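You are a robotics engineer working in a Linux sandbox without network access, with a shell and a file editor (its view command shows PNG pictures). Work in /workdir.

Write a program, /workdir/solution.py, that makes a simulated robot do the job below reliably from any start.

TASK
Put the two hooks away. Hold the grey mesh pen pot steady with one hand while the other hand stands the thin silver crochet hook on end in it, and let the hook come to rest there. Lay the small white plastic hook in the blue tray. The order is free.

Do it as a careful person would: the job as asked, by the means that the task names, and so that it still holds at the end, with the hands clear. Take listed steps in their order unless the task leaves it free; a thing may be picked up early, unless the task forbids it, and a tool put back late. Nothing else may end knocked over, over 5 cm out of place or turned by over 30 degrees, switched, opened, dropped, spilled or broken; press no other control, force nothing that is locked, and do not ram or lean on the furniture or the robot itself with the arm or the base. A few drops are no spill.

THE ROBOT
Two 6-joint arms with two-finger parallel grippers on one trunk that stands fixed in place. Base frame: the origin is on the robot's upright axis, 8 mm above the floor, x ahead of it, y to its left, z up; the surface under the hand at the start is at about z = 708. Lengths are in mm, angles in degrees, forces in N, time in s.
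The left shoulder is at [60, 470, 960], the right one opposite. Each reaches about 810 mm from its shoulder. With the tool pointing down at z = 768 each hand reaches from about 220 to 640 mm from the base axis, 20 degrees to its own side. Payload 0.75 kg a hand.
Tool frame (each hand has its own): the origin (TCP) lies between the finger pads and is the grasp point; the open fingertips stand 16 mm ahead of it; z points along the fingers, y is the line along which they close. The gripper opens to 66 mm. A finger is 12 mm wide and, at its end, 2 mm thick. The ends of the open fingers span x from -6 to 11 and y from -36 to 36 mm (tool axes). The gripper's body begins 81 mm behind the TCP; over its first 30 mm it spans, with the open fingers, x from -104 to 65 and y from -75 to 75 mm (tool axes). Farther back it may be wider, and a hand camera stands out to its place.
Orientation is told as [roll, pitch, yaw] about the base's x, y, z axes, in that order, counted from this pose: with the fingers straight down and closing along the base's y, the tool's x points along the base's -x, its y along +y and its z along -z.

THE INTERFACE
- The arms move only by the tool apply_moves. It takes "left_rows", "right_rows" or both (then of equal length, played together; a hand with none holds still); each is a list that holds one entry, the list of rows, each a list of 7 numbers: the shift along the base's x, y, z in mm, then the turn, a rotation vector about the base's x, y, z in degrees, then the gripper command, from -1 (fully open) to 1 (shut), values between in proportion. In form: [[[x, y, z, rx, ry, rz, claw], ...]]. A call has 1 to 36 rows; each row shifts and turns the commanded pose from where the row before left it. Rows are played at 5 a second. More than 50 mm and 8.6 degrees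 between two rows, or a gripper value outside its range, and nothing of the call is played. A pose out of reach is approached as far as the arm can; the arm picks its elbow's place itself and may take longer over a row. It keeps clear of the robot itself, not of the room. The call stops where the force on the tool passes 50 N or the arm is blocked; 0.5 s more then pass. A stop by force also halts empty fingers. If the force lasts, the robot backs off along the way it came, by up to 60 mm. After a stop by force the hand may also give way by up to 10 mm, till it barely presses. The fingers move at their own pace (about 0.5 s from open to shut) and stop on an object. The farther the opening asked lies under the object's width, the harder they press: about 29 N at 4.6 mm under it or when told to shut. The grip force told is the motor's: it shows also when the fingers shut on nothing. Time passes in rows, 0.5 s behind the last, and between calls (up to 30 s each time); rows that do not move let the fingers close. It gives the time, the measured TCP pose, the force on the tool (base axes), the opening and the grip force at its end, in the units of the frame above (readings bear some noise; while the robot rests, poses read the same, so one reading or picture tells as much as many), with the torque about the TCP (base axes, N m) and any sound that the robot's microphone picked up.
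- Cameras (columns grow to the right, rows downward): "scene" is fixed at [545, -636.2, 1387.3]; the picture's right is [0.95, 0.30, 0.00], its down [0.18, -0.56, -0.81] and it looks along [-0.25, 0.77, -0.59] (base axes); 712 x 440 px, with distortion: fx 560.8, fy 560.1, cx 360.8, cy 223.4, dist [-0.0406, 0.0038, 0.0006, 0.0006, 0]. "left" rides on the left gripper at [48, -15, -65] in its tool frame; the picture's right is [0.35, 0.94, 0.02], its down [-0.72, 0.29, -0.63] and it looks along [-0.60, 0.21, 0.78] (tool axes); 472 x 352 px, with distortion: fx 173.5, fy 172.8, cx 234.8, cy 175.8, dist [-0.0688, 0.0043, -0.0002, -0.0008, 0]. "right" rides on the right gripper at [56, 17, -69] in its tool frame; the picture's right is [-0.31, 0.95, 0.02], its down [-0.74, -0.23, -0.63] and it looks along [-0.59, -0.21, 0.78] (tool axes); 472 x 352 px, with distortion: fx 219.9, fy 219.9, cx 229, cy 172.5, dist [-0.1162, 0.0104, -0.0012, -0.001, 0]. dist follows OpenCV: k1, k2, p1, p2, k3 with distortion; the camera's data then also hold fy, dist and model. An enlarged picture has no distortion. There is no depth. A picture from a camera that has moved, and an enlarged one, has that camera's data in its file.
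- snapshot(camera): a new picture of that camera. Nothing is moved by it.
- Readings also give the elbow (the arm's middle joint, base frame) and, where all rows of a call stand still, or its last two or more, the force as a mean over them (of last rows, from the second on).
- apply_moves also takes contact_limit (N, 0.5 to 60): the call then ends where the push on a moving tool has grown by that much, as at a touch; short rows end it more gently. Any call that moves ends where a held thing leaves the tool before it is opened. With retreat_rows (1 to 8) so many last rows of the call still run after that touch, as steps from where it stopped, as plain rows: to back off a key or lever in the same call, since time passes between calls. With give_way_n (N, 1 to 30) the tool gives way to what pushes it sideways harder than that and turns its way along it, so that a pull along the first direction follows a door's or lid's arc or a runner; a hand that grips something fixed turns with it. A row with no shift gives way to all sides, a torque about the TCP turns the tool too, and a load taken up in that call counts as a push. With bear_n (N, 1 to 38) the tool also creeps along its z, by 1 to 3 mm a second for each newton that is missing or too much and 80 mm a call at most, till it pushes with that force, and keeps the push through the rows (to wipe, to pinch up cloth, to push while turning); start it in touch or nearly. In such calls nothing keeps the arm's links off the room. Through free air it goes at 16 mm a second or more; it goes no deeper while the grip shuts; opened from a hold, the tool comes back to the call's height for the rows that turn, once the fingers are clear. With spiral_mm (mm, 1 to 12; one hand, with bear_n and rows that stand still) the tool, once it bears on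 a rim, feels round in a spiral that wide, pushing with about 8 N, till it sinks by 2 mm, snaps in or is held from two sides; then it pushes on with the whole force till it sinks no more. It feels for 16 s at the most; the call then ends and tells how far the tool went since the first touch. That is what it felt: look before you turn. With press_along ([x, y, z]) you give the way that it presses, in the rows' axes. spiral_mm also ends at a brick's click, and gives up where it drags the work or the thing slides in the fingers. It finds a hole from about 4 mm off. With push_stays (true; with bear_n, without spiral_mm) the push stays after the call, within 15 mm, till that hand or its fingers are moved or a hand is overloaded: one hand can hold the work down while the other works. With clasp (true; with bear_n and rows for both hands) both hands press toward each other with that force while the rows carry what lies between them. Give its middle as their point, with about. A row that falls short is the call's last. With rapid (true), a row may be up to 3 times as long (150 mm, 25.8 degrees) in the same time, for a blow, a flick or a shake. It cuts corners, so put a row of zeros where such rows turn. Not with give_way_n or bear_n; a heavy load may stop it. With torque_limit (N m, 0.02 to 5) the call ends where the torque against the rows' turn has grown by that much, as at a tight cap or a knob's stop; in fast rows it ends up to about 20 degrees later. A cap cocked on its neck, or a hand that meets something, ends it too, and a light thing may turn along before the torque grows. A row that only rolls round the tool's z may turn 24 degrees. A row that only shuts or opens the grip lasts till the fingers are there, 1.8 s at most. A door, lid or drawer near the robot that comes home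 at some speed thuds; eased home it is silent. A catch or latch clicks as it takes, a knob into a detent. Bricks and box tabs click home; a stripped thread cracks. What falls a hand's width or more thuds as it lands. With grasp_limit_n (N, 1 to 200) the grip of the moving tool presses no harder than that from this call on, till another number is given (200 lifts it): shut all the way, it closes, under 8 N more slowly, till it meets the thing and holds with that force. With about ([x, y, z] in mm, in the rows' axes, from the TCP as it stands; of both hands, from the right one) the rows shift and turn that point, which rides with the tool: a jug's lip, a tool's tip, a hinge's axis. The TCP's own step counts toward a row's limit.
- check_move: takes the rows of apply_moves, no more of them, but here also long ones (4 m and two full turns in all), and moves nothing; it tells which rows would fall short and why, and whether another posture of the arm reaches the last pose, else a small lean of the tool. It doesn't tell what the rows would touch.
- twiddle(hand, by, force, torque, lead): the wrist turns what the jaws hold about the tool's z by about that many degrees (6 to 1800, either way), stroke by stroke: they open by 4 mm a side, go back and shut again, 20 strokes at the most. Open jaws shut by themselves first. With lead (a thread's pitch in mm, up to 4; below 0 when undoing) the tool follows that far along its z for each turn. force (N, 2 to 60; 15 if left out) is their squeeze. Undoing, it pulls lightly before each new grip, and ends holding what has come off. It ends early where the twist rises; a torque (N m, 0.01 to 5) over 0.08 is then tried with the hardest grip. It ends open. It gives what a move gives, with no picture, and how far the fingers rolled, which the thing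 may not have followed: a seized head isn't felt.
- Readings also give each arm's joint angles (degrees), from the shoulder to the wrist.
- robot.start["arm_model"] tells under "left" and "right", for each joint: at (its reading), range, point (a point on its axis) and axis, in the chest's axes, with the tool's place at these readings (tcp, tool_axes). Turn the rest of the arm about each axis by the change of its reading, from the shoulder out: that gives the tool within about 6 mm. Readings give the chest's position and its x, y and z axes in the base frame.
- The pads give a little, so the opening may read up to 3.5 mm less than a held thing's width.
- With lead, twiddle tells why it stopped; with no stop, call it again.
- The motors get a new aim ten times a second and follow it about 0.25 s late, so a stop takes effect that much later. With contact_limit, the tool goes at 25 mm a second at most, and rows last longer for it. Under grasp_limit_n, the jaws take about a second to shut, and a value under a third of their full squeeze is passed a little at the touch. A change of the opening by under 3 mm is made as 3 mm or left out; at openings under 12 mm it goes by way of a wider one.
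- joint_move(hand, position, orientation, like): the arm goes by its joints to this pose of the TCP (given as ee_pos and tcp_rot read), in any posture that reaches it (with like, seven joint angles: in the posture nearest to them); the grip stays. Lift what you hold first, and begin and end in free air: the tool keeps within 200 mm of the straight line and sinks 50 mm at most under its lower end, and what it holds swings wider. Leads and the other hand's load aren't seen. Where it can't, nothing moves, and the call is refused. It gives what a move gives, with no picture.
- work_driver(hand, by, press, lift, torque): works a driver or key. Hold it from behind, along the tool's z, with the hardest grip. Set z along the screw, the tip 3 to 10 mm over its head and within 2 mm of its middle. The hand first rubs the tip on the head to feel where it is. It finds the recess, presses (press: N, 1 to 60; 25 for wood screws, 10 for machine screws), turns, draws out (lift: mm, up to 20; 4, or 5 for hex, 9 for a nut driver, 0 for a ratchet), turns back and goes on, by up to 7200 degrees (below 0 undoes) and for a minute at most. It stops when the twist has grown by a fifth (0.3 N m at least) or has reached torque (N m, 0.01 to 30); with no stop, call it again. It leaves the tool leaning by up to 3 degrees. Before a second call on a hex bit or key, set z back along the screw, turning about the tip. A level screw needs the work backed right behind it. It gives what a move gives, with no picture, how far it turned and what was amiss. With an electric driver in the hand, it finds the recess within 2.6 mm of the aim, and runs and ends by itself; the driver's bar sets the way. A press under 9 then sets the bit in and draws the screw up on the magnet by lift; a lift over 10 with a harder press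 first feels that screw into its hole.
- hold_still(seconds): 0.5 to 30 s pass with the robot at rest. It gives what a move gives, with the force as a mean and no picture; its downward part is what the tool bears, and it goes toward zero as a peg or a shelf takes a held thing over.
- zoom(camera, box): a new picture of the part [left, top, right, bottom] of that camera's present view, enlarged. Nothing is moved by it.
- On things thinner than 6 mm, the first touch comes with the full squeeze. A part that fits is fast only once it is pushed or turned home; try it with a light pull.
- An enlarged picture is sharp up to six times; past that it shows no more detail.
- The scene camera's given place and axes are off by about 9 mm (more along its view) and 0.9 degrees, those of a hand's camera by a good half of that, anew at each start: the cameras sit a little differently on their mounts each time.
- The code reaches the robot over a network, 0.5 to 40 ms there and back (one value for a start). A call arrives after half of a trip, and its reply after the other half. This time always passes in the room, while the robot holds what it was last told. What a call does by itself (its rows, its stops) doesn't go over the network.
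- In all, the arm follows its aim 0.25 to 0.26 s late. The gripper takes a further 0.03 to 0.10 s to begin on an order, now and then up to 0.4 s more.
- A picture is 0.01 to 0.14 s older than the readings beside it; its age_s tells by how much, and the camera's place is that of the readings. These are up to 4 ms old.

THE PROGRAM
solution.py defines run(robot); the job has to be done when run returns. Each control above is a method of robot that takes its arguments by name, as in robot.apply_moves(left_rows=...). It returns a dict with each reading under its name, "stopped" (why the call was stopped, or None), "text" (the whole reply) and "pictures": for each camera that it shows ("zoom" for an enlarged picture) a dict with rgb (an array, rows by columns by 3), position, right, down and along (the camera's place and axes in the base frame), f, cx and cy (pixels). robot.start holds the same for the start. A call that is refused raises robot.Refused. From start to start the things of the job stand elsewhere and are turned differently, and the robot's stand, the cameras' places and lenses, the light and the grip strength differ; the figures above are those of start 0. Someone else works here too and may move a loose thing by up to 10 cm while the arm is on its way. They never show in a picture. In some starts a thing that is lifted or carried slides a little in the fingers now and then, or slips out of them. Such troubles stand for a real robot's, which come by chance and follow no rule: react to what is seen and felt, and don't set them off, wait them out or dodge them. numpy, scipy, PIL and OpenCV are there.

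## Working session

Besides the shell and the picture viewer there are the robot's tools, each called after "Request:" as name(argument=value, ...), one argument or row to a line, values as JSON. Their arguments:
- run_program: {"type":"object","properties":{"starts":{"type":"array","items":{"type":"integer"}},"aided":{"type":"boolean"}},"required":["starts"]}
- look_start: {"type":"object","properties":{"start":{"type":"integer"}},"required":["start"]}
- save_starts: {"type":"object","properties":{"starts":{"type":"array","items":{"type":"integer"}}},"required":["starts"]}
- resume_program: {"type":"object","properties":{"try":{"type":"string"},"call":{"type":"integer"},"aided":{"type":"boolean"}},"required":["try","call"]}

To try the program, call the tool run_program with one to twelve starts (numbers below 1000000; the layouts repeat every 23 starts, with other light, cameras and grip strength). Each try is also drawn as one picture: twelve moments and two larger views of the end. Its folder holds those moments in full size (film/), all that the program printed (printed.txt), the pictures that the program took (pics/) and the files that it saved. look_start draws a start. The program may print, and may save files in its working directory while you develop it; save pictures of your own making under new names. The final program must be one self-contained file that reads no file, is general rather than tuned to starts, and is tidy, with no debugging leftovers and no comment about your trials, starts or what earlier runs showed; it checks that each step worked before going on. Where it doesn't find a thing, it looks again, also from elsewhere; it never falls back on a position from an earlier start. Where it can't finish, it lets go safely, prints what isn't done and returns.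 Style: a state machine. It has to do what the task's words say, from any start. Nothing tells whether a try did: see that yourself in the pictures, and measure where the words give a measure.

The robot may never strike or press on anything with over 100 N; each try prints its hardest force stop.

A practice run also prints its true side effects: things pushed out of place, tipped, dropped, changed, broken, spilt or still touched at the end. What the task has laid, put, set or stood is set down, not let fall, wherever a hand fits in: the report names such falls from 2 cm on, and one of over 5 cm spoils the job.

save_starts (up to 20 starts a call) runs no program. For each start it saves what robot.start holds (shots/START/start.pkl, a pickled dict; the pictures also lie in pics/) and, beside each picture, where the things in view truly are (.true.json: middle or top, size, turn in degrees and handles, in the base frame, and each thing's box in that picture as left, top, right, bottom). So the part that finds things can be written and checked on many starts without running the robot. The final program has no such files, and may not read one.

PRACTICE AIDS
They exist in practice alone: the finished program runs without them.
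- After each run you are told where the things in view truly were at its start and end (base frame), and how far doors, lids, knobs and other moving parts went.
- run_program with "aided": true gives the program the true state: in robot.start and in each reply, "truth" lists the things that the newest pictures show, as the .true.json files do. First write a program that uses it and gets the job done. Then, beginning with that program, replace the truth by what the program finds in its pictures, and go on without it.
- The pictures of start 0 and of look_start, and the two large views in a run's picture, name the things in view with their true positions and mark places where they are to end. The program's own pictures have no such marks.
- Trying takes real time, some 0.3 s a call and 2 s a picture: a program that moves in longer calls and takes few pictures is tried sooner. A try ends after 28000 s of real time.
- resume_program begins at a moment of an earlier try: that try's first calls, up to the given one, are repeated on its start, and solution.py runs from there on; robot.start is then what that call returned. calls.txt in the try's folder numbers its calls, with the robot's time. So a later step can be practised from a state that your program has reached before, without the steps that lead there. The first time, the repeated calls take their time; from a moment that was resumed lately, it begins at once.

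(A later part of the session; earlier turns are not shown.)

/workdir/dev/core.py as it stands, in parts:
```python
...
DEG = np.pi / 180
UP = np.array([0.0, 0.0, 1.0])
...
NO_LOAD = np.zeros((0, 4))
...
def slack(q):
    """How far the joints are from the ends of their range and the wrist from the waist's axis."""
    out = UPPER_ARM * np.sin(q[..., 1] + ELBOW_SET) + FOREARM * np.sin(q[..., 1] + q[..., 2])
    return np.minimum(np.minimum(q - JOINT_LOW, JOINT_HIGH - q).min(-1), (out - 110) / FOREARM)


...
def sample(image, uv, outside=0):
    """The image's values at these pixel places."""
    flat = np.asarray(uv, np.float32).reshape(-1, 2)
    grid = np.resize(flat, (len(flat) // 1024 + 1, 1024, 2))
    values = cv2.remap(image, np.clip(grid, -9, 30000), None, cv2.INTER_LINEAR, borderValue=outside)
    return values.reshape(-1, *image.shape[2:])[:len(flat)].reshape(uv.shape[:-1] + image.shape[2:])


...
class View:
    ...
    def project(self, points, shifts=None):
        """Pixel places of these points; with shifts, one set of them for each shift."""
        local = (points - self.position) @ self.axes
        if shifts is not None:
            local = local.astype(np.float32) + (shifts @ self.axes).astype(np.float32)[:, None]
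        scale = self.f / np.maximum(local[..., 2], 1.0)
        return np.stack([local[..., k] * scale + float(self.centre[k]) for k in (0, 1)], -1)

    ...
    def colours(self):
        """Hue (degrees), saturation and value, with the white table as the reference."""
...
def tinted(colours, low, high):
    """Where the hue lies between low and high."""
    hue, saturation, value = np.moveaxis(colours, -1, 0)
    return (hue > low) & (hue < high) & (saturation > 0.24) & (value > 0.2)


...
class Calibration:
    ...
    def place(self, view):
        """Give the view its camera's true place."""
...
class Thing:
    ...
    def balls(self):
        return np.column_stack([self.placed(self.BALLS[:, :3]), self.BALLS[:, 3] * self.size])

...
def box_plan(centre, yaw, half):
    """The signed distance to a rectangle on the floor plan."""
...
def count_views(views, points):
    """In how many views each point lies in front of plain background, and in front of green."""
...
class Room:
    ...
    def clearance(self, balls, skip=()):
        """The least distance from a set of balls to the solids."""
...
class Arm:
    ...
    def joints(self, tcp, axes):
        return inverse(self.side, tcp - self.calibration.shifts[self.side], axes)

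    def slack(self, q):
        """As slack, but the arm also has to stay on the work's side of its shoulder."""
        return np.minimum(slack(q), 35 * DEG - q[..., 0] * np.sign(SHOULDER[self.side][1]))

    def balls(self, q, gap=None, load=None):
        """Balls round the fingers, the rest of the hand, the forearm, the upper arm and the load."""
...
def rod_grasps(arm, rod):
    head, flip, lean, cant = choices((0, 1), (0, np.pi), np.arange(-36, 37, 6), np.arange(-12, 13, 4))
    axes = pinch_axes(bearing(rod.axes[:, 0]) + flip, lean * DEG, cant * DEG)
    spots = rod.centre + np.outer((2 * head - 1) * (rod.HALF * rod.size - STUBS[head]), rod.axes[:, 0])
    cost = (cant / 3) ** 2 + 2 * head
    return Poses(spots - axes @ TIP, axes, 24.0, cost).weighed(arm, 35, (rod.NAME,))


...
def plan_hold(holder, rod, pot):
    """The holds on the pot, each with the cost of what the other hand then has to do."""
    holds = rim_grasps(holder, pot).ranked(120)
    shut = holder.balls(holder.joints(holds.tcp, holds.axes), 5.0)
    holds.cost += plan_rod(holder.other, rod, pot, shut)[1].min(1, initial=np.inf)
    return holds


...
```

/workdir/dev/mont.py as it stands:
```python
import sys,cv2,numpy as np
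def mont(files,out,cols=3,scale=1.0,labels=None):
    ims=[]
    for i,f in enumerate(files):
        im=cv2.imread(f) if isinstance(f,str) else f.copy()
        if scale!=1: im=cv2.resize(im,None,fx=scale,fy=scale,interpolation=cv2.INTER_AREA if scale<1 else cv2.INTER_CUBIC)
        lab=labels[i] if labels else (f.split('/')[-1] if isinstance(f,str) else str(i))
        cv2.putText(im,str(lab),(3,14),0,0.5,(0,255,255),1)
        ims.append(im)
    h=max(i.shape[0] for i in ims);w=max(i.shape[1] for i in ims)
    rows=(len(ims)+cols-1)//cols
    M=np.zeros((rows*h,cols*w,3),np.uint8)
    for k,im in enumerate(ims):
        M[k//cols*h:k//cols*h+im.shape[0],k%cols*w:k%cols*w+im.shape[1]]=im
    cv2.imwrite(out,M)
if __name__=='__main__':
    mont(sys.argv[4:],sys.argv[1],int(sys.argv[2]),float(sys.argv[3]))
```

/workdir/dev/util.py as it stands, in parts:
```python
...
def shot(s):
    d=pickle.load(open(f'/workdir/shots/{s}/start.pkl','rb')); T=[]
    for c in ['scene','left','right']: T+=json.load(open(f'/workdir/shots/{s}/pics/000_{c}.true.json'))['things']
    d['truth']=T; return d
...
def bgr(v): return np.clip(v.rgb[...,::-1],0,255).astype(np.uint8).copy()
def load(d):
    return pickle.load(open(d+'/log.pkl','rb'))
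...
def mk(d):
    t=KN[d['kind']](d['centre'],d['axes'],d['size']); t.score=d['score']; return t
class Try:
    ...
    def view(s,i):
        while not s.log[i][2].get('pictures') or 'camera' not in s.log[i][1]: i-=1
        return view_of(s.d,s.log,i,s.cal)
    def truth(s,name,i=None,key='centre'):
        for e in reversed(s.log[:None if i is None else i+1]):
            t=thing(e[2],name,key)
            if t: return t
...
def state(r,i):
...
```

```bash
cd /workdir/dev && cat util.py maps.py | head -90; ls ../runs/016_start21/pics | head -80 | tr '\n' ' '
```

```text
import sys,json,pickle,glob,time,os
sys.path.insert(0,'/workdir/dev')
from core import *
from mont import mont
np.set_printoptions(precision=1,suppress=True,linewidth=200)
def shot(s):
    d=pickle.load(open(f'/workdir/shots/{s}/start.pkl','rb')); T=[]
    for c in ['scene','left','right']: T+=json.load(open(f'/workdir/shots/{s}/pics/000_{c}.true.json'))['things']
    d['truth']=T; return d
def thing(r,n,key='centre'):
    for t in r.get('truth') or []:
        if t['name']==n and key in t: return t
def bgr(v): return np.clip(v.rgb[...,::-1],0,255).astype(np.uint8).copy()
def load(d):
    return pickle.load(open(d+'/log.pkl','rb'))
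def view_of(d,log,i,cal=None):
    n,k,r=log[i]; c=list(r['pictures'])[0]
    f=[f for f in sorted(glob.glob(d+'/pics/*.png')) if '/000_' not in f][sum(len(e[2].get('pictures',{})) for e in log[1:i])]; assert f.endswith(c+'.png'),f
    v=View(k['camera'],dict(r['pictures'][c],rgb=cv2.imread(f)[...,::-1]))
    return cal.place(v) if cal else v
def start_of(d,log):
    r=log[0][2]
    return dict(r,pictures={c:dict(p,rgb=cv2.imread(f'{d}/pics/000_{c}.png')[...,::-1]) for c,p in r['pictures'].items()})
RUNS=['007_start6','008_start12','008_start14','008_start17','009_start0','009_start18']+['010_start%d'%s for s in(3,4,7,10,11,16)]
class Run:
    def __init__(s,name):
        s.name=name; s.d='/workdir/runs/'+name; s.n=int(name.split('start')[1]); s.log,s.notes=load(s.d); s.start=start_of(s.d,s.log)
        s.cal=Calibration(s.start); s.truth={'truth':[t for e in s.log for t in e[2].get('truth') or []]+shot(s.n%23)['truth']}
        for i,t,k in s.notes:
            if t=='calib':
                if len(k['errors'])==36: s.cal.residuals(np.r_[k['errors'],k['tray']])
                elif os.path.exists(s.d+'/cal.npy'): s.cal.residuals(np.load(s.d+'/cal.npy'))
                else:
                    c=s.cal; c.errors[:30]=k['errors']; c.tray=Tray(k['tray'])
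                    for v in s.views('cal')+[c.place(View(x,s.start['pictures'][x])) for x in SHOULDER]:
                        t,o=spot_tray(v,c.tray,90)
                        if t is not None: c.sightings.append((v,o))
                    c.add(*c.sightings.pop()); np.save(s.d+'/cal.npy',np.r_[c.errors,c.tray.values])
    def views(s,tag,cam=None): return [view_of(s.d,s.log,i,s.cal) for i,t,k in s.notes if t==tag and cam in(None,s.log[i][1]['camera'])]
    def pano(s):
        k=[k for i,t,k in s.notes if t=='pano'][0]; v=View('scene',dict(k,rgb=cv2.imread(s.d+'/pano.png')[...,::-1]/0.85))
        v.as_told=View('scene',s.start['pictures']['scene']).as_told; return s.cal.place(v)
    def thing(s,n,key='centre'): return thing(s.truth,n,key)
def crop(im,c,r,out):
    return cv2.warpAffine(im,np.array([[out/2/r,0,out/2-c[0]*out/2/r],[0,out/2/r,out/2-c[1]*out/2/r]]),(out,out),flags=cv2.INTER_CUBIC)
KINDS={'pen pot':Pot,'crochet hook':CrochetHook,'white printed hook':WhiteHook}
def true_thing(r,n):
    t=r.thing(n); H=r.thing('pen pot')['size'][2]
    return KINDS[n].resting(np.array([*t['centre'][:2],t['foot_top_z'][0]]),turn('z',(t['yaw']+120*(n=='crochet hook'))*DEG),H)
def draw(v,ths,rad,out=260):
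    c=v.project(ths[0].centre); R=rad*v.pixels_per_mm(ths[0].centre); im=crop(bgr(v),c,R,out)
    for th,col in zip(ths,[(0,0,255),(0,255,0),(255,0,0)]):
        for p in (v.project(th.placed(th.local_outline(v)[0]))-c)*out/2/R+out/2: cv2.circle(im,tuple(np.round(p*8).astype(int)),8,col,-1,cv2.LINE_AA,3)
    return im
KN={'Pot':Pot,'CrochetHook':CrochetHook,'WhiteHook':WhiteHook}
def mk(d):
    t=KN[d['kind']](d['centre'],d['axes'],d['size']); t.score=d['score']; return t
class Try:
    def __init__(s,name):
        s.d=name if '/' in name else '/workdir/runs/'+name; s.n=int(name.split('start')[1]); s.log,s.notes=load(s.d); s.start=start_of(s.d,s.log)
        f=Calibration.add_fingers; Calibration.add_fingers=lambda s,v:None; s.cal=Calibration(s.start); Calibration.add_fingers=f
        k=[k for i,t,k in s.notes if t=='calib' and k['tray'] is not None][-1]; s.cal.residuals(np.r_[k['errors'],k['tray']])
    def view(s,i):
        while not s.log[i][2].get('pictures') or 'camera' not in s.log[i][1]: i-=1
        return view_of(s.d,s.log,i,s.cal)
    def truth(s,name,i=None,key='centre'):
        for e in reversed(s.log[:None if i is None else i+1]):
            t=thing(e[2],name,key)
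            if t: return t
    def arm(s,side,i):
        import types
        link=types.SimpleNamespace(reading=[e[2] for e in s.log[:i+1] if 'left_ee_pos' in e[2]][-1]); return Arm(side,link,s.cal,Room())
def over(v,ths):
    im=bgr(v)
    for th,col in zip(ths,[(0,0,255),(0,255,0),(255,0,0)]):
        for p in v.project(th.placed(th.local_outline(v)[0])): cv2.circle(im,tuple(np.clip(np.round(p*8),-9999,9999).astype(int)),12,col,-1,cv2.LINE_AA,3)
    return im
def state(r,i):
    import types
    link=types.SimpleNamespace(reading=[e[2] for e in r.log[:i+1] if 'left_ee_pos' in e[2]][-1]); room=Room()
    L,R=[Hand(s,link,r.cal,room) for s in SHOULDER]; L.other=R; R.other=L
    room.lay_table(r.cal.tray); things={}; first={}
    for j,t,k in r.notes:
        res=k.get('result')
        if j<=i and t in('examine','confirm','last_look') and res and res['score']>0.5:
            things[res['kind']]=mk(res); first.setdefault(res['kind'],mk(res))
    for th in things.values(): room.put(th)
    end=[j for j,t,k in r.notes if t=='calibrate'][-1]
    views=[r.view(j) for j in range(end) if r.log[j][0]=='snapshot' and r.log[j][1]['camera']!='scene']
    room.map_clutter(views,r.cal.tray,first.values())
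000_left.json 000_left.png 000_right.json 000_right.png 000_scene.json 000_scene.png 004_scene.json 004_scene.png 005_zoom.json 005_zoom.png 009_right.json 009_right.png 010_zoom.json 010_zoom.png 015_right.json 015_right.png 016_zoom.json 016_zoom.png 020_right.json 020_right.png 021_zoom.json 021_zoom.png 025_right.json 025_right.png 026_zoom.json 026_zoom.png 030_right.json 030_right.png 031_zoom.json 031_zoom.png 037_left.json 037_left.png 038_zoom.json 038_zoom.png 043_left.json 043_left.png 044_zoom.json 044_zoom.png 048_left.json 048_left.png 049_zoom.json 049_zoom.png 053_left.json 053_left.png 054_zoom.json 054_zoom.png 060_left.json 060_left.png 061_zoom.json 061_zoom.png 064_zoom.json 064_zoom.png 066_zoom.json 066_zoom.png 067_scene.json 067_scene.png 068_zoom.json 068_zoom.png 069_zoom.json 069_zoom.png 070_zoom.json 070_zoom.png 071_zoom.json 071_zoom.png 072_zoom.json 072_zoom.png 073_zoom.json 073_zoom.png 074_zoom.json 074_zoom.png 075_zoom.json 075_zoom.png 077_zoom.json 077_zoom.png 081_zoom.json 081_zoom.png 085_zoom.json 085_zoom.png 096_zoom.json 096_zoom.png 
```

View /workdir/runs/016_start21/film.png

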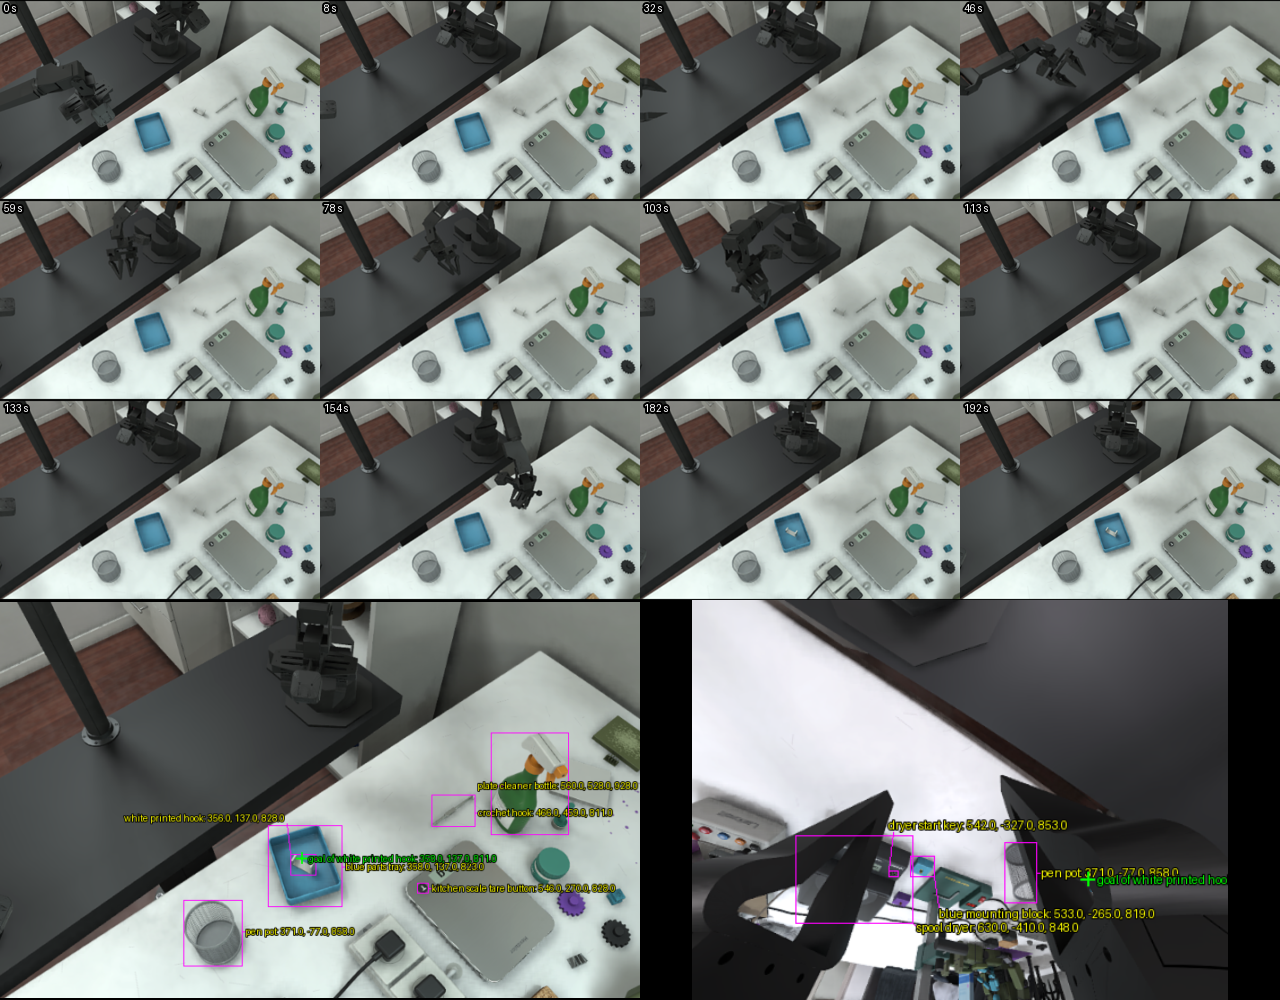

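```bash
cd /workdir/dev && tail -5 util.py; cat maps.py | head -40; cat > t23.py <<'E'
from util import *
import core
r=Try('016_start21'); out=state(r,99); print([type(x) for x in out])
E
python3 t23.py
```

```text
    for th in things.values(): room.put(th)
    end=[j for j,t,k in r.notes if t=='calibrate'][-1]
    views=[r.view(j) for j in range(end) if r.log[j][0]=='snapshot' and r.log[j][1]['camera']!='scene']
    room.map_clutter(views,r.cal.tray,first.values())
    return L,R,room,things
import json,cv2,numpy as np,sys
sys.path.insert(0,'dev'); from mont import mont
ims=[]
names=set()
for s in range(23):
    T={}
    for ss in (s,s+23):
      if ss>39: continue
      for c in ['scene','left','right']:
        for t in json.load(open(f'shots/{ss}/pics/000_{c}.true.json'))['things']:
            if 'centre' in t: T.setdefault(t['name'],t)
            elif t['name']=='blue parts tray': T.setdefault('traytop',dict(t,centre=t['top'],size=t['size']+[20]))
    im=np.full((300,450,3),255,np.uint8)
    P=lambda x,y:(int(270-y*0.33),int(290-x*0.33))
    cv2.rectangle(im,P(0,600),P(190,-600),(90,90,90),-1)
    for y in(470,-470): cv2.circle(im,P(60,y),5,(0,0,255),-1)
    for n,t in T.items():
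        c=np.array(t['centre'][:2])
        if 'size' in t:
            a=np.radians(t['yaw']); sz=t['size']
            if n=='crochet hook': a+=np.radians(120); sz=[np.hypot(*sz[:2]),5,5]
            u=np.array([np.cos(a),np.sin(a)]);v=np.array([-u[1],u[0]])
            pts=np.array([P(*(c+i*u*sz[0]/2+j*v*sz[1]/2)) for i,j in((1,1),(1,-1),(-1,-1),(-1,1))])
            col=(0,0,255) if sz[2]>120 else (255,0,0) if 'tray' in n else (0,130,0) if 'hook' in n else (0,0,0)
            if n=='pen pot': cv2.circle(im,P(*c),int(sz[0]/6),(200,0,200),2)
            else: cv2.polylines(im,[pts],True,col,1)
            if n=='crochet hook': cv2.circle(im,P(*(c+u*sz[0]/2)),3,col,-1)
            names.add((n,round(sz[2]/T['pen pot']['size'][2],1)))
        elif n=='press handle': cv2.circle(im,P(*t['handles'][0][:2]),12,(0,0,255),1)
    cv2.putText(im,str(T['pen pot']['foot_top_z'][0]),(40,14),0,0.5,(0,0,0)); cv2.putText(im,str(s),(3,30),0,0.5,(0,0,0))
    ims.append(im)
mont(ims,'tmp/m.png',4)
print(sorted(names))
[<class 'core.Hand'>, <class 'core.Hand'>, <class 'core.Room'>, <class 'dict'>]
```

```bash
cd /workdir/dev && cat > t23.py <<'E'
from util import *
import core
r=Try(sys.argv[1]); L,R,room,things=state(r,int(sys.argv[2])); rod=things['CrochetHook']; pot=things['Pot']
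def roommap(room,things,extra=[]):
    xs,ys=np.arange(800,150,-1.0),np.arange(800,-300,-1.0); xy=np.stack(np.meshgrid(xs,ys,indexing='ij'),-1)
    h=np.zeros(xy.shape[:2])
    for n,(plan,top) in room.solids.items():
        h=np.maximum(h,np.where(plan(xy)<0,top-room.table,0))
    im=cv2.applyColorMap(np.uint8(np.clip(h,0,255)),cv2.COLORMAP_VIRIDIS)
    P=lambda p:(int(800-p[1]),int(800-p[0]))
    for e in r.log[::-1]:
        for t in e[2].get('truth') or []:
            if 'size' in t and 'centre' in t and t['name']!='crochet hook':
                a=np.radians(t['yaw']); sz=t['size']; c=np.array(t['centre'][:2]); u=np.array([np.cos(a),np.sin(a)]);v=np.array([-u[1],u[0]])
                cv2.polylines(im,[np.array([P(c+i*u*sz[0]/2+j*v*sz[1]/2) for i,j in((1,1),(1,-1),(-1,-1),(-1,1))])],True,(255,255,255),1)
    for b in extra: cv2.circle(im,P(b),int(b[3]),(0,0,255),1)
    return im
g=rod_grasps(L,rod); print(g.possible, np.isfinite(g.cost).sum())
print(r.truth('plate cleaner bottle'),r.truth('plate cleaner bottle trigger'))
q=L.joints(g.tcp,g.axes); sl=np.minimum(L.slack(q),L.slack(L.joints(g.tcp+35*UP,g.axes)))/DEG; b=L.balls(q,g.gap,NO_LOAD)
cl=np.minimum(room.clearance(b[:,10:]),room.clearance(b[:,10:]+[0,0,35,0])); ok=sl>0
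print(ok.sum(),np.sort(cl[ok])[::-1][:20])
k=np.argmax(np.where(ok,cl,-99)); print(g.tcp[k],g.axes[k],q[k]/DEG)
if g.possible:
    h=plan_hold(R,rod,pot); print('hold',h.possible, len(h.cost))
cv2.imwrite('../tmp/a.png',roommap(room,things,b[k]))
E
python3 t23.py 016_start21 99
```

```text
False 0
{'name': 'plate cleaner bottle', 'centre': [560.0, 528.0, 928.0], 'size': [106.0, 56.0, 241.0], 'yaw': 156.0, 'tilt': 0, 'foot_top_z': [808.0, 1049.0]} {'name': 'plate cleaner bottle trigger', 'centre': [590.0, 514.0, 1001.0], 'handles': [[597.0, 511.0, 995.0]], 'moves': 'turns', 'axis': [0.41, 0.91, 0.0], 'pivot': [586.0, 516.0, 1025.0], 'now': -0.0, 'shut_open': [0.0, 20.0]}
364 [  0.4  -3.7  -5.1  -7.   -8.9  -9.7 -10.6 -10.9 -11.4 -11.6 -12.1 -12.2 -12.4 -12.5 -13.  -13.7 -14.  -14.2 -14.2 -14.3]
[457.5 397.5 821.6] [[-0.1  1.   0.2]
 [ 0.8 -0.1  0.6]
 [ 0.6  0.2 -0.8]] [-27.5  29.  107.   44.9  59.1  33.5]
```

View /workdir/tmp/a.png

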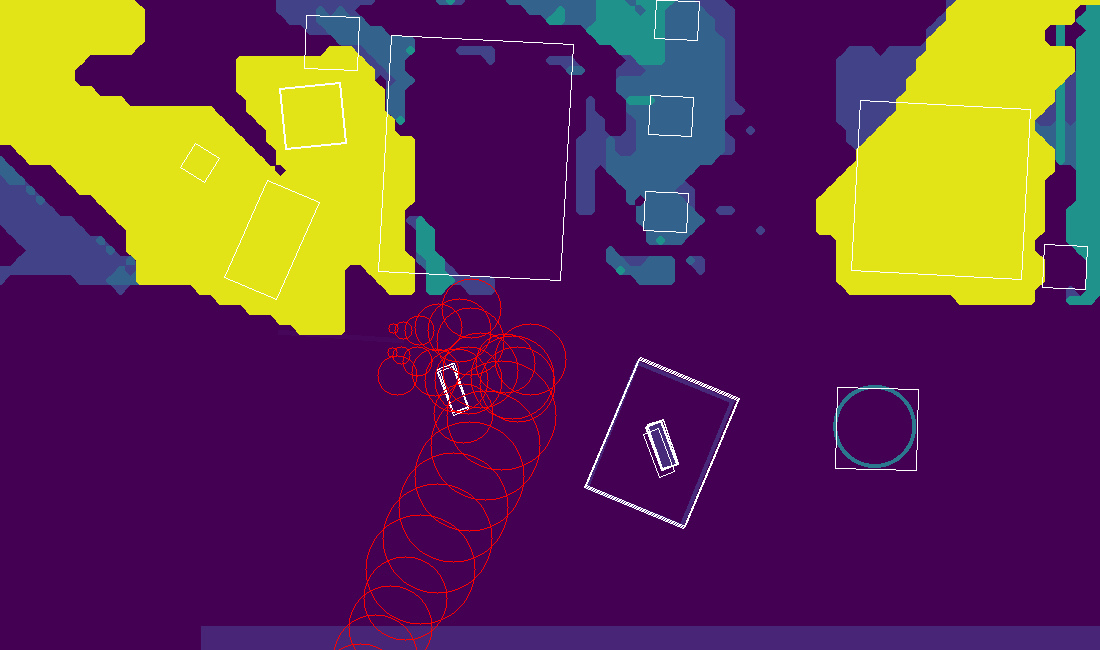

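```bash
cd /workdir/dev && ls ../runs | tr '\n' ' '; cat > t24.py <<'E'
# cache overview views of many runs, for clutter-map work
from util import *
import core
out={}
for d in sorted(glob.glob('/workdir/runs/01[1-6]_start*')):
    if not os.path.exists(d+'/log.pkl'): continue
    r=Try(d)
    try:
        end=[j for j,t,k in r.notes if t=='calibrate'][-1]; sv=[j for j,t,k in r.notes if t=='survey'][0]
    except IndexError: continue
    views=[r.view(j) for j in range(end) if r.log[j][0]=='snapshot']
    first={}
    for j,t,k in r.notes:
        res=k.get('result')
        if j<=sv and t=='examine' and res and res['score']>0.5: first.setdefault(res['kind'],mk(res))
    T={}
    for e in r.log:
        for t in e[2].get('truth') or []:
            if 'centre' in t: T.setdefault(t['name'],t)
    out[os.path.basename(d)]=(views,r.cal.tray,first,T)
pickle.dump(out,open('/workdir/tmp/ov.pkl','wb')); print(list(out))
E
python3 t24.py
cat > t25.py <<'E'
from util import *
D=pickle.load(open('/workdir/tmp/ov.pkl','rb')); views,tray,first,T=D[sys.argv[1]]
ims=[]
for v in views:
    im=bgr(v); g=tinted(v.colours(),100,185); im[g]=(0,0,255)*np.array(0.5)+im[g]*0.5
    ims.append(cv2.resize(im,(400,300)))
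mont(ims,'../tmp/a.png',4)
E
python3 t25.py 016_start21
```

```text
003_start1 004_start1 005_start19 005_start2 005_start7 006_start3 007_start6 008_start0 008_start10 008_start12 008_start14 008_start16 008_start17 008_start18 008_start22 008_start3 008_start4 009_start0 009_start18 010_start10 010_start11 010_start16 010_start22 010_start3 010_start4 010_start7 011_start1 012_start0 012_start17 012_start2 012_start3 012_start4 012_start5 013_start0 013_start2 013_start22 013_start5 014_start10 014_start22 014_start6 014_start7 014_start8 014_start9 015_start11 015_start12 015_start13 015_start14 015_start15 015_start16 015_start18 015_start22 016_start12 016_start19 016_start20 016_start21 016_start22 ['011_start1', '012_start0', '012_start17', '012_start2', '012_start3', '012_start4', '012_start5', '013_start0', '013_start2', '013_start5', '014_start10', '014_start22', '014_start6', '014_start7', '014_start8', '014_start9', '015_start11', '015_start13', '015_start14', '015_start15', '015_start16', '015_start18', '016_start12', '016_start19', '016_start20', '016_start21', '016_start22']
```

View /workdir/tmp/a.png

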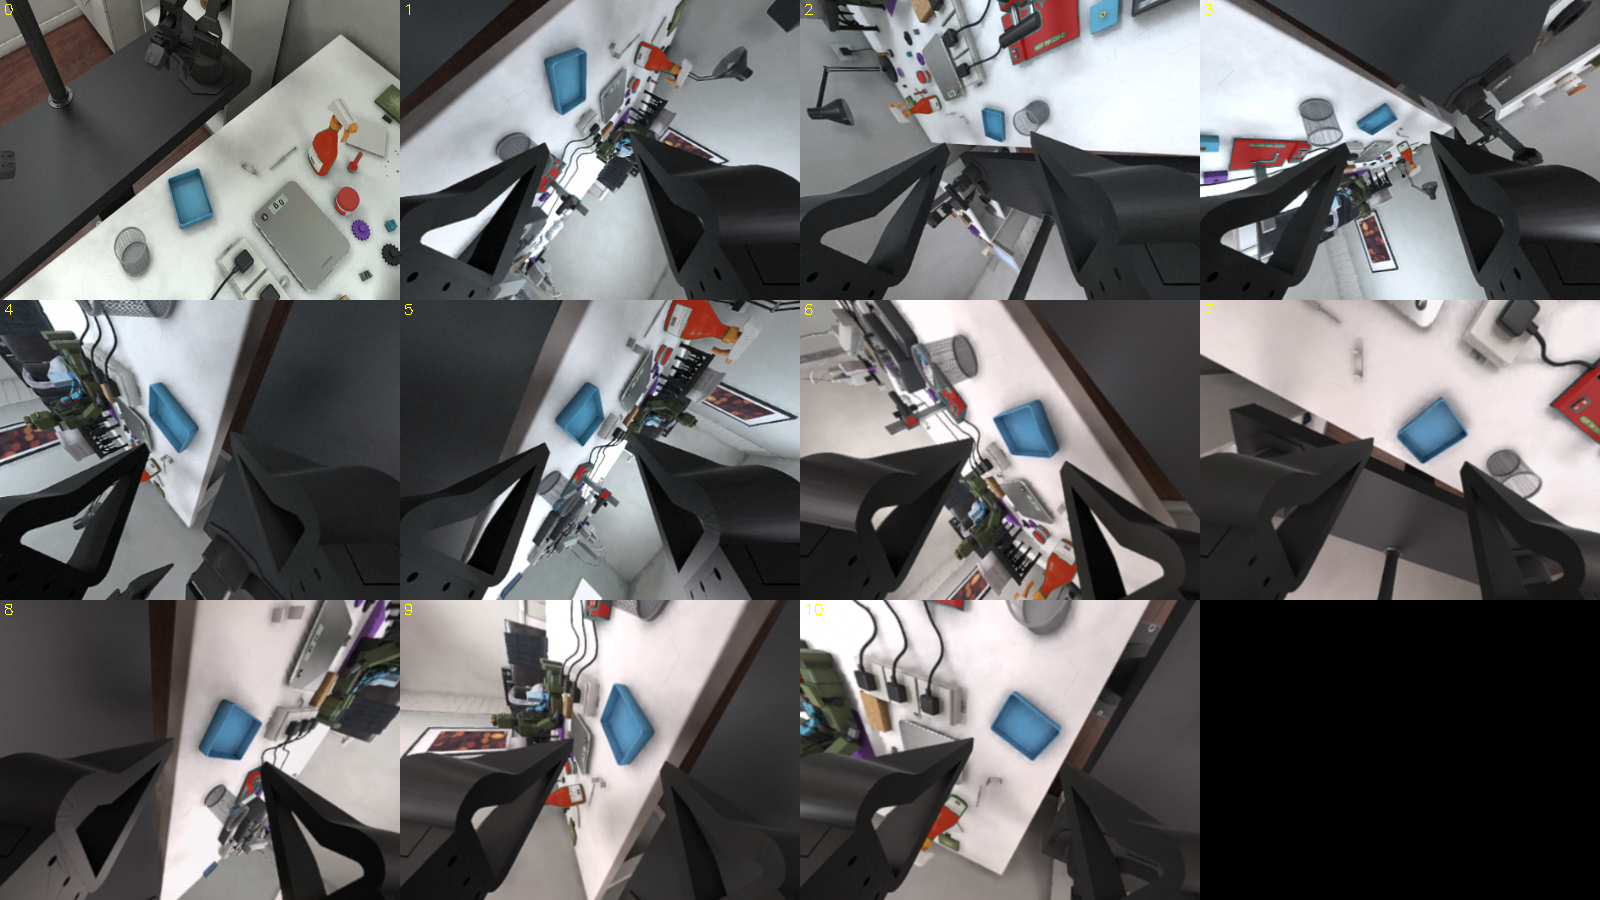

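```bash
cd /workdir/dev && cat > t26.py <<'E'
from util import *
import core
D=pickle.load(open('/workdir/tmp/ov.pkl','rb'))
def cv(views,points):
    out=[]
    for view in views:
        f,g=count_views([view],points); colours,uv=view.colours(),view.project(points); uv[(points-view.position)@view.axes[:,2]<30]=-9
        s=sample(np.float32((colours[...,2]>0.4)|(colours[...,1]>0.24)&(colours[...,2]>0.2)),uv)
        out.append(np.float16([f,g,s]))
    return out
C={}
for n,(views,tray,first,T) in D.items():
    columns=np.stack(np.meshgrid(np.arange(150,950,10.0),np.arange(-600,900,10.0),tray.place[2]+np.arange(0,170,10.0),indexing="ij"),-1)
    o=cv(views,columns); C[n]=(o[0],np.sum(np.float32(o[1:]),0).astype(np.float16))
pickle.dump(C,open('/workdir/tmp/ovc.pkl','wb'))
E
python3 t26.py
cat > t27.py <<'E'
from util import *
D=pickle.load(open('/workdir/tmp/ov.pkl','rb')); C=pickle.load(open('/workdir/tmp/ovc.pkl','rb'))
def tallmap(n,scene,ratio,it):
    views,tray,first,T=D[n]
    columns=np.stack(np.meshgrid(np.arange(150,950,10.0),np.arange(-600,900,10.0),[0.],indexing="ij"),-1)
    free,green,shown=np.float32(C[n][1])+scene*np.float32(C[n][0])
    x,y=columns[...,0,0],columns[...,0,1]
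    solid=np.cumprod(free[...,2:]<0.7,-1)>0
    counts,green=solid.sum(-1),(solid&(green>np.maximum(1.8,ratio*shown))[...,2:]).any(-1)
    work=np.array([tray.place,*(t.centre for t in first.values())]); work=work[work[:,1].argsort()]
    behind=x-np.interp(y,work[:,1],work[:,0]); apart=np.linalg.norm(columns[...,:1,:2]-work[:,:2],axis=-1).min(-1)
    green=ndimage.binary_opening(green&(behind>-40)&(apart>50),np.ones((2,2)))
    tall=ndimage.binary_dilation(ndimage.binary_dilation(green,iterations=it,mask=counts>1),np.ones((3,3)))
    return columns[...,0,:2],counts,green,tall
def box(t): return box_plan(np.array(t['centre']),t['yaw']*DEG,np.array(t['size'][:2])/2)
if __name__=='__main__':
  for v in[(0,0,4),(1,0,4),(1,.45,4),(1,.6,4),(1,.6,3),(1,.75,4)]:
    rows=[]
    for n in D:
        xy,counts,green,tall=tallmap(n,*v); T=dict({t['name']:t for t in shot(int(n.split('start')[1]))['truth'] if 'centre' in t},**D[n][3]); row=[]
        dist=ndimage.distance_transform_edt(~tall)*10
        for nm,near in(('plate cleaner bottle','CrochetHook'),('insert press','Pot')):
            if nm not in T: row+=[0,0]; continue
            d=box(T[nm])(xy); row+=[dist[d<0].max(),(tall&(d>35)&(np.linalg.norm(xy-D[n][2][near].centre[:2],axis=-1)<170)).sum()]
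        rows.append(row)
    rows=np.int32(rows); print(v)
    for k,l in enumerate(['b miss','b exc','p miss','p exc']): print(' ',l,' '.join('%3d'%a for a in rows[:,k]))
E
python3 t27.py
```

```text
(0, 0, 4)
  b miss   0   0   0   0   0   0   0   0   0   0   0   0   0   0   0   0   0   0   0  14  10  10   0  10  10   0   0
  b exc   3  54  18  16   0   6   0   0  20   0   0   0   0   0   2  45   1   0  15   0   6   0   0   5   3 101   0
  p miss  20   0  36  28  40  22  10  20  22   0  10  20  22  10  14  10   0  30  10  20  10  20  20  30  22  28  14
  p exc   0   0   0   0   0   0   0   0   0   0   0  18   8   6   0   0   4   3   0   3   0   0   0   0   0   0  20
(1, 0, 4)
  b miss   0   0  14   0   0   0   0   0   0   0   0   0   0   0   0  10   0   0   0  14  10  10   0  10  10  10   0
  b exc   0   2   0   0   0   6   0   0   0   0   0   0   0   0   0   0   0   0   3   0   0   0   0   2   0   6   0
  p miss  20   0  10  31  40  22  10  20  31   0  10  20  20  10  14  10   0  30  10  20  10  20  22  30  22  28  14
  p exc   0   0   0   0   0   0   0   0   0   0   0  18   5   0   0   0   4   0   0   0   0   0   0   0   0   0  20
(1, 0.45, 4)
  b miss   0   0  14   0   0   0   0   0   0   0   0   0   0   0   0  10   0   0   0  14  10  10   0  10  10  10   0
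  b exc   0   2   0   0   0   6   0   0   0   0   0   0   0   0   0   0   0   0   3   0   0   0   0   2   0   6   0
  p miss  31   0  53  80  53  22  10  20  70   0  10  22  41  10  28  31  22  31  14  20  10  20  22  30  22  31  14
  p exc   0   0   0   0   0   0   0   0   0   0   0   5   5   0   0   0   4   0   0   0   0   0   0   0   0   0   5
(1, 0.6, 4)
  b miss   0   0  14   0   0   0   0   0   0   0   0   0   0   0   0  10   0  10   0  14  10  10   0  10  10  10   0
  b exc   0   2   0   0   0   6   0   0   0   0   0   0   0   0   0   0   0   0   3   0   0   0   0   2   0   6   0
  p miss  50  10  53  98  70  22  14  20  92   0  10  22  42  14  36  36  31  50  22  31  28  28  22  30  64  31  14
  p exc   0   0   0   0   0   0   0   0   0   0   0   5   5   0   0   0   1   0   0   0   0   0   0   0   0   0   5
(1, 0.6, 3)
  b miss   0   0  14   0   0   0   0   0   0   0   0   0   0   0   0  10   0  10   0  14  10  10   0  10  10  10   0
  b exc   0   2   0   0   0   6   0   0   0   0   0   0   0   0   0   0   0   0   3   0   0   0   0   2   0   6   0
  p miss  56  10  63 106  78  22  22  22  98  10  14  22  50  22  44  44  41  60  28  36  36  36  22  31  70  41  22
  p exc   0   0   0   0   0   0   0   0   0   0   0   5   4   0   0   0   0   0   0   0   0   0   0   0   0   0   5
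(1, 0.75, 4)
  b miss   0   0  14   0   0   0   0   0   0   0   0   0   0   0   0  10   0  10   0  14  10  10   0  10  10  10   0
  b exc   0   2   0   0   0   6   0   0   0   0   0   0   0   0   0   0   0   0   3   0   0   0   0   2   0   6   0
  p miss  56  10  84 106  70  56  36  36 670  31  10  31  70  82  78  64  60  60  50  50  64  50  22  31  84  50  31
  p exc   0   0   0   0   0   0   0   0   0   0   0   2   0   0   0   0   0   0   0   0   0   0   0   0   0   0   0
```

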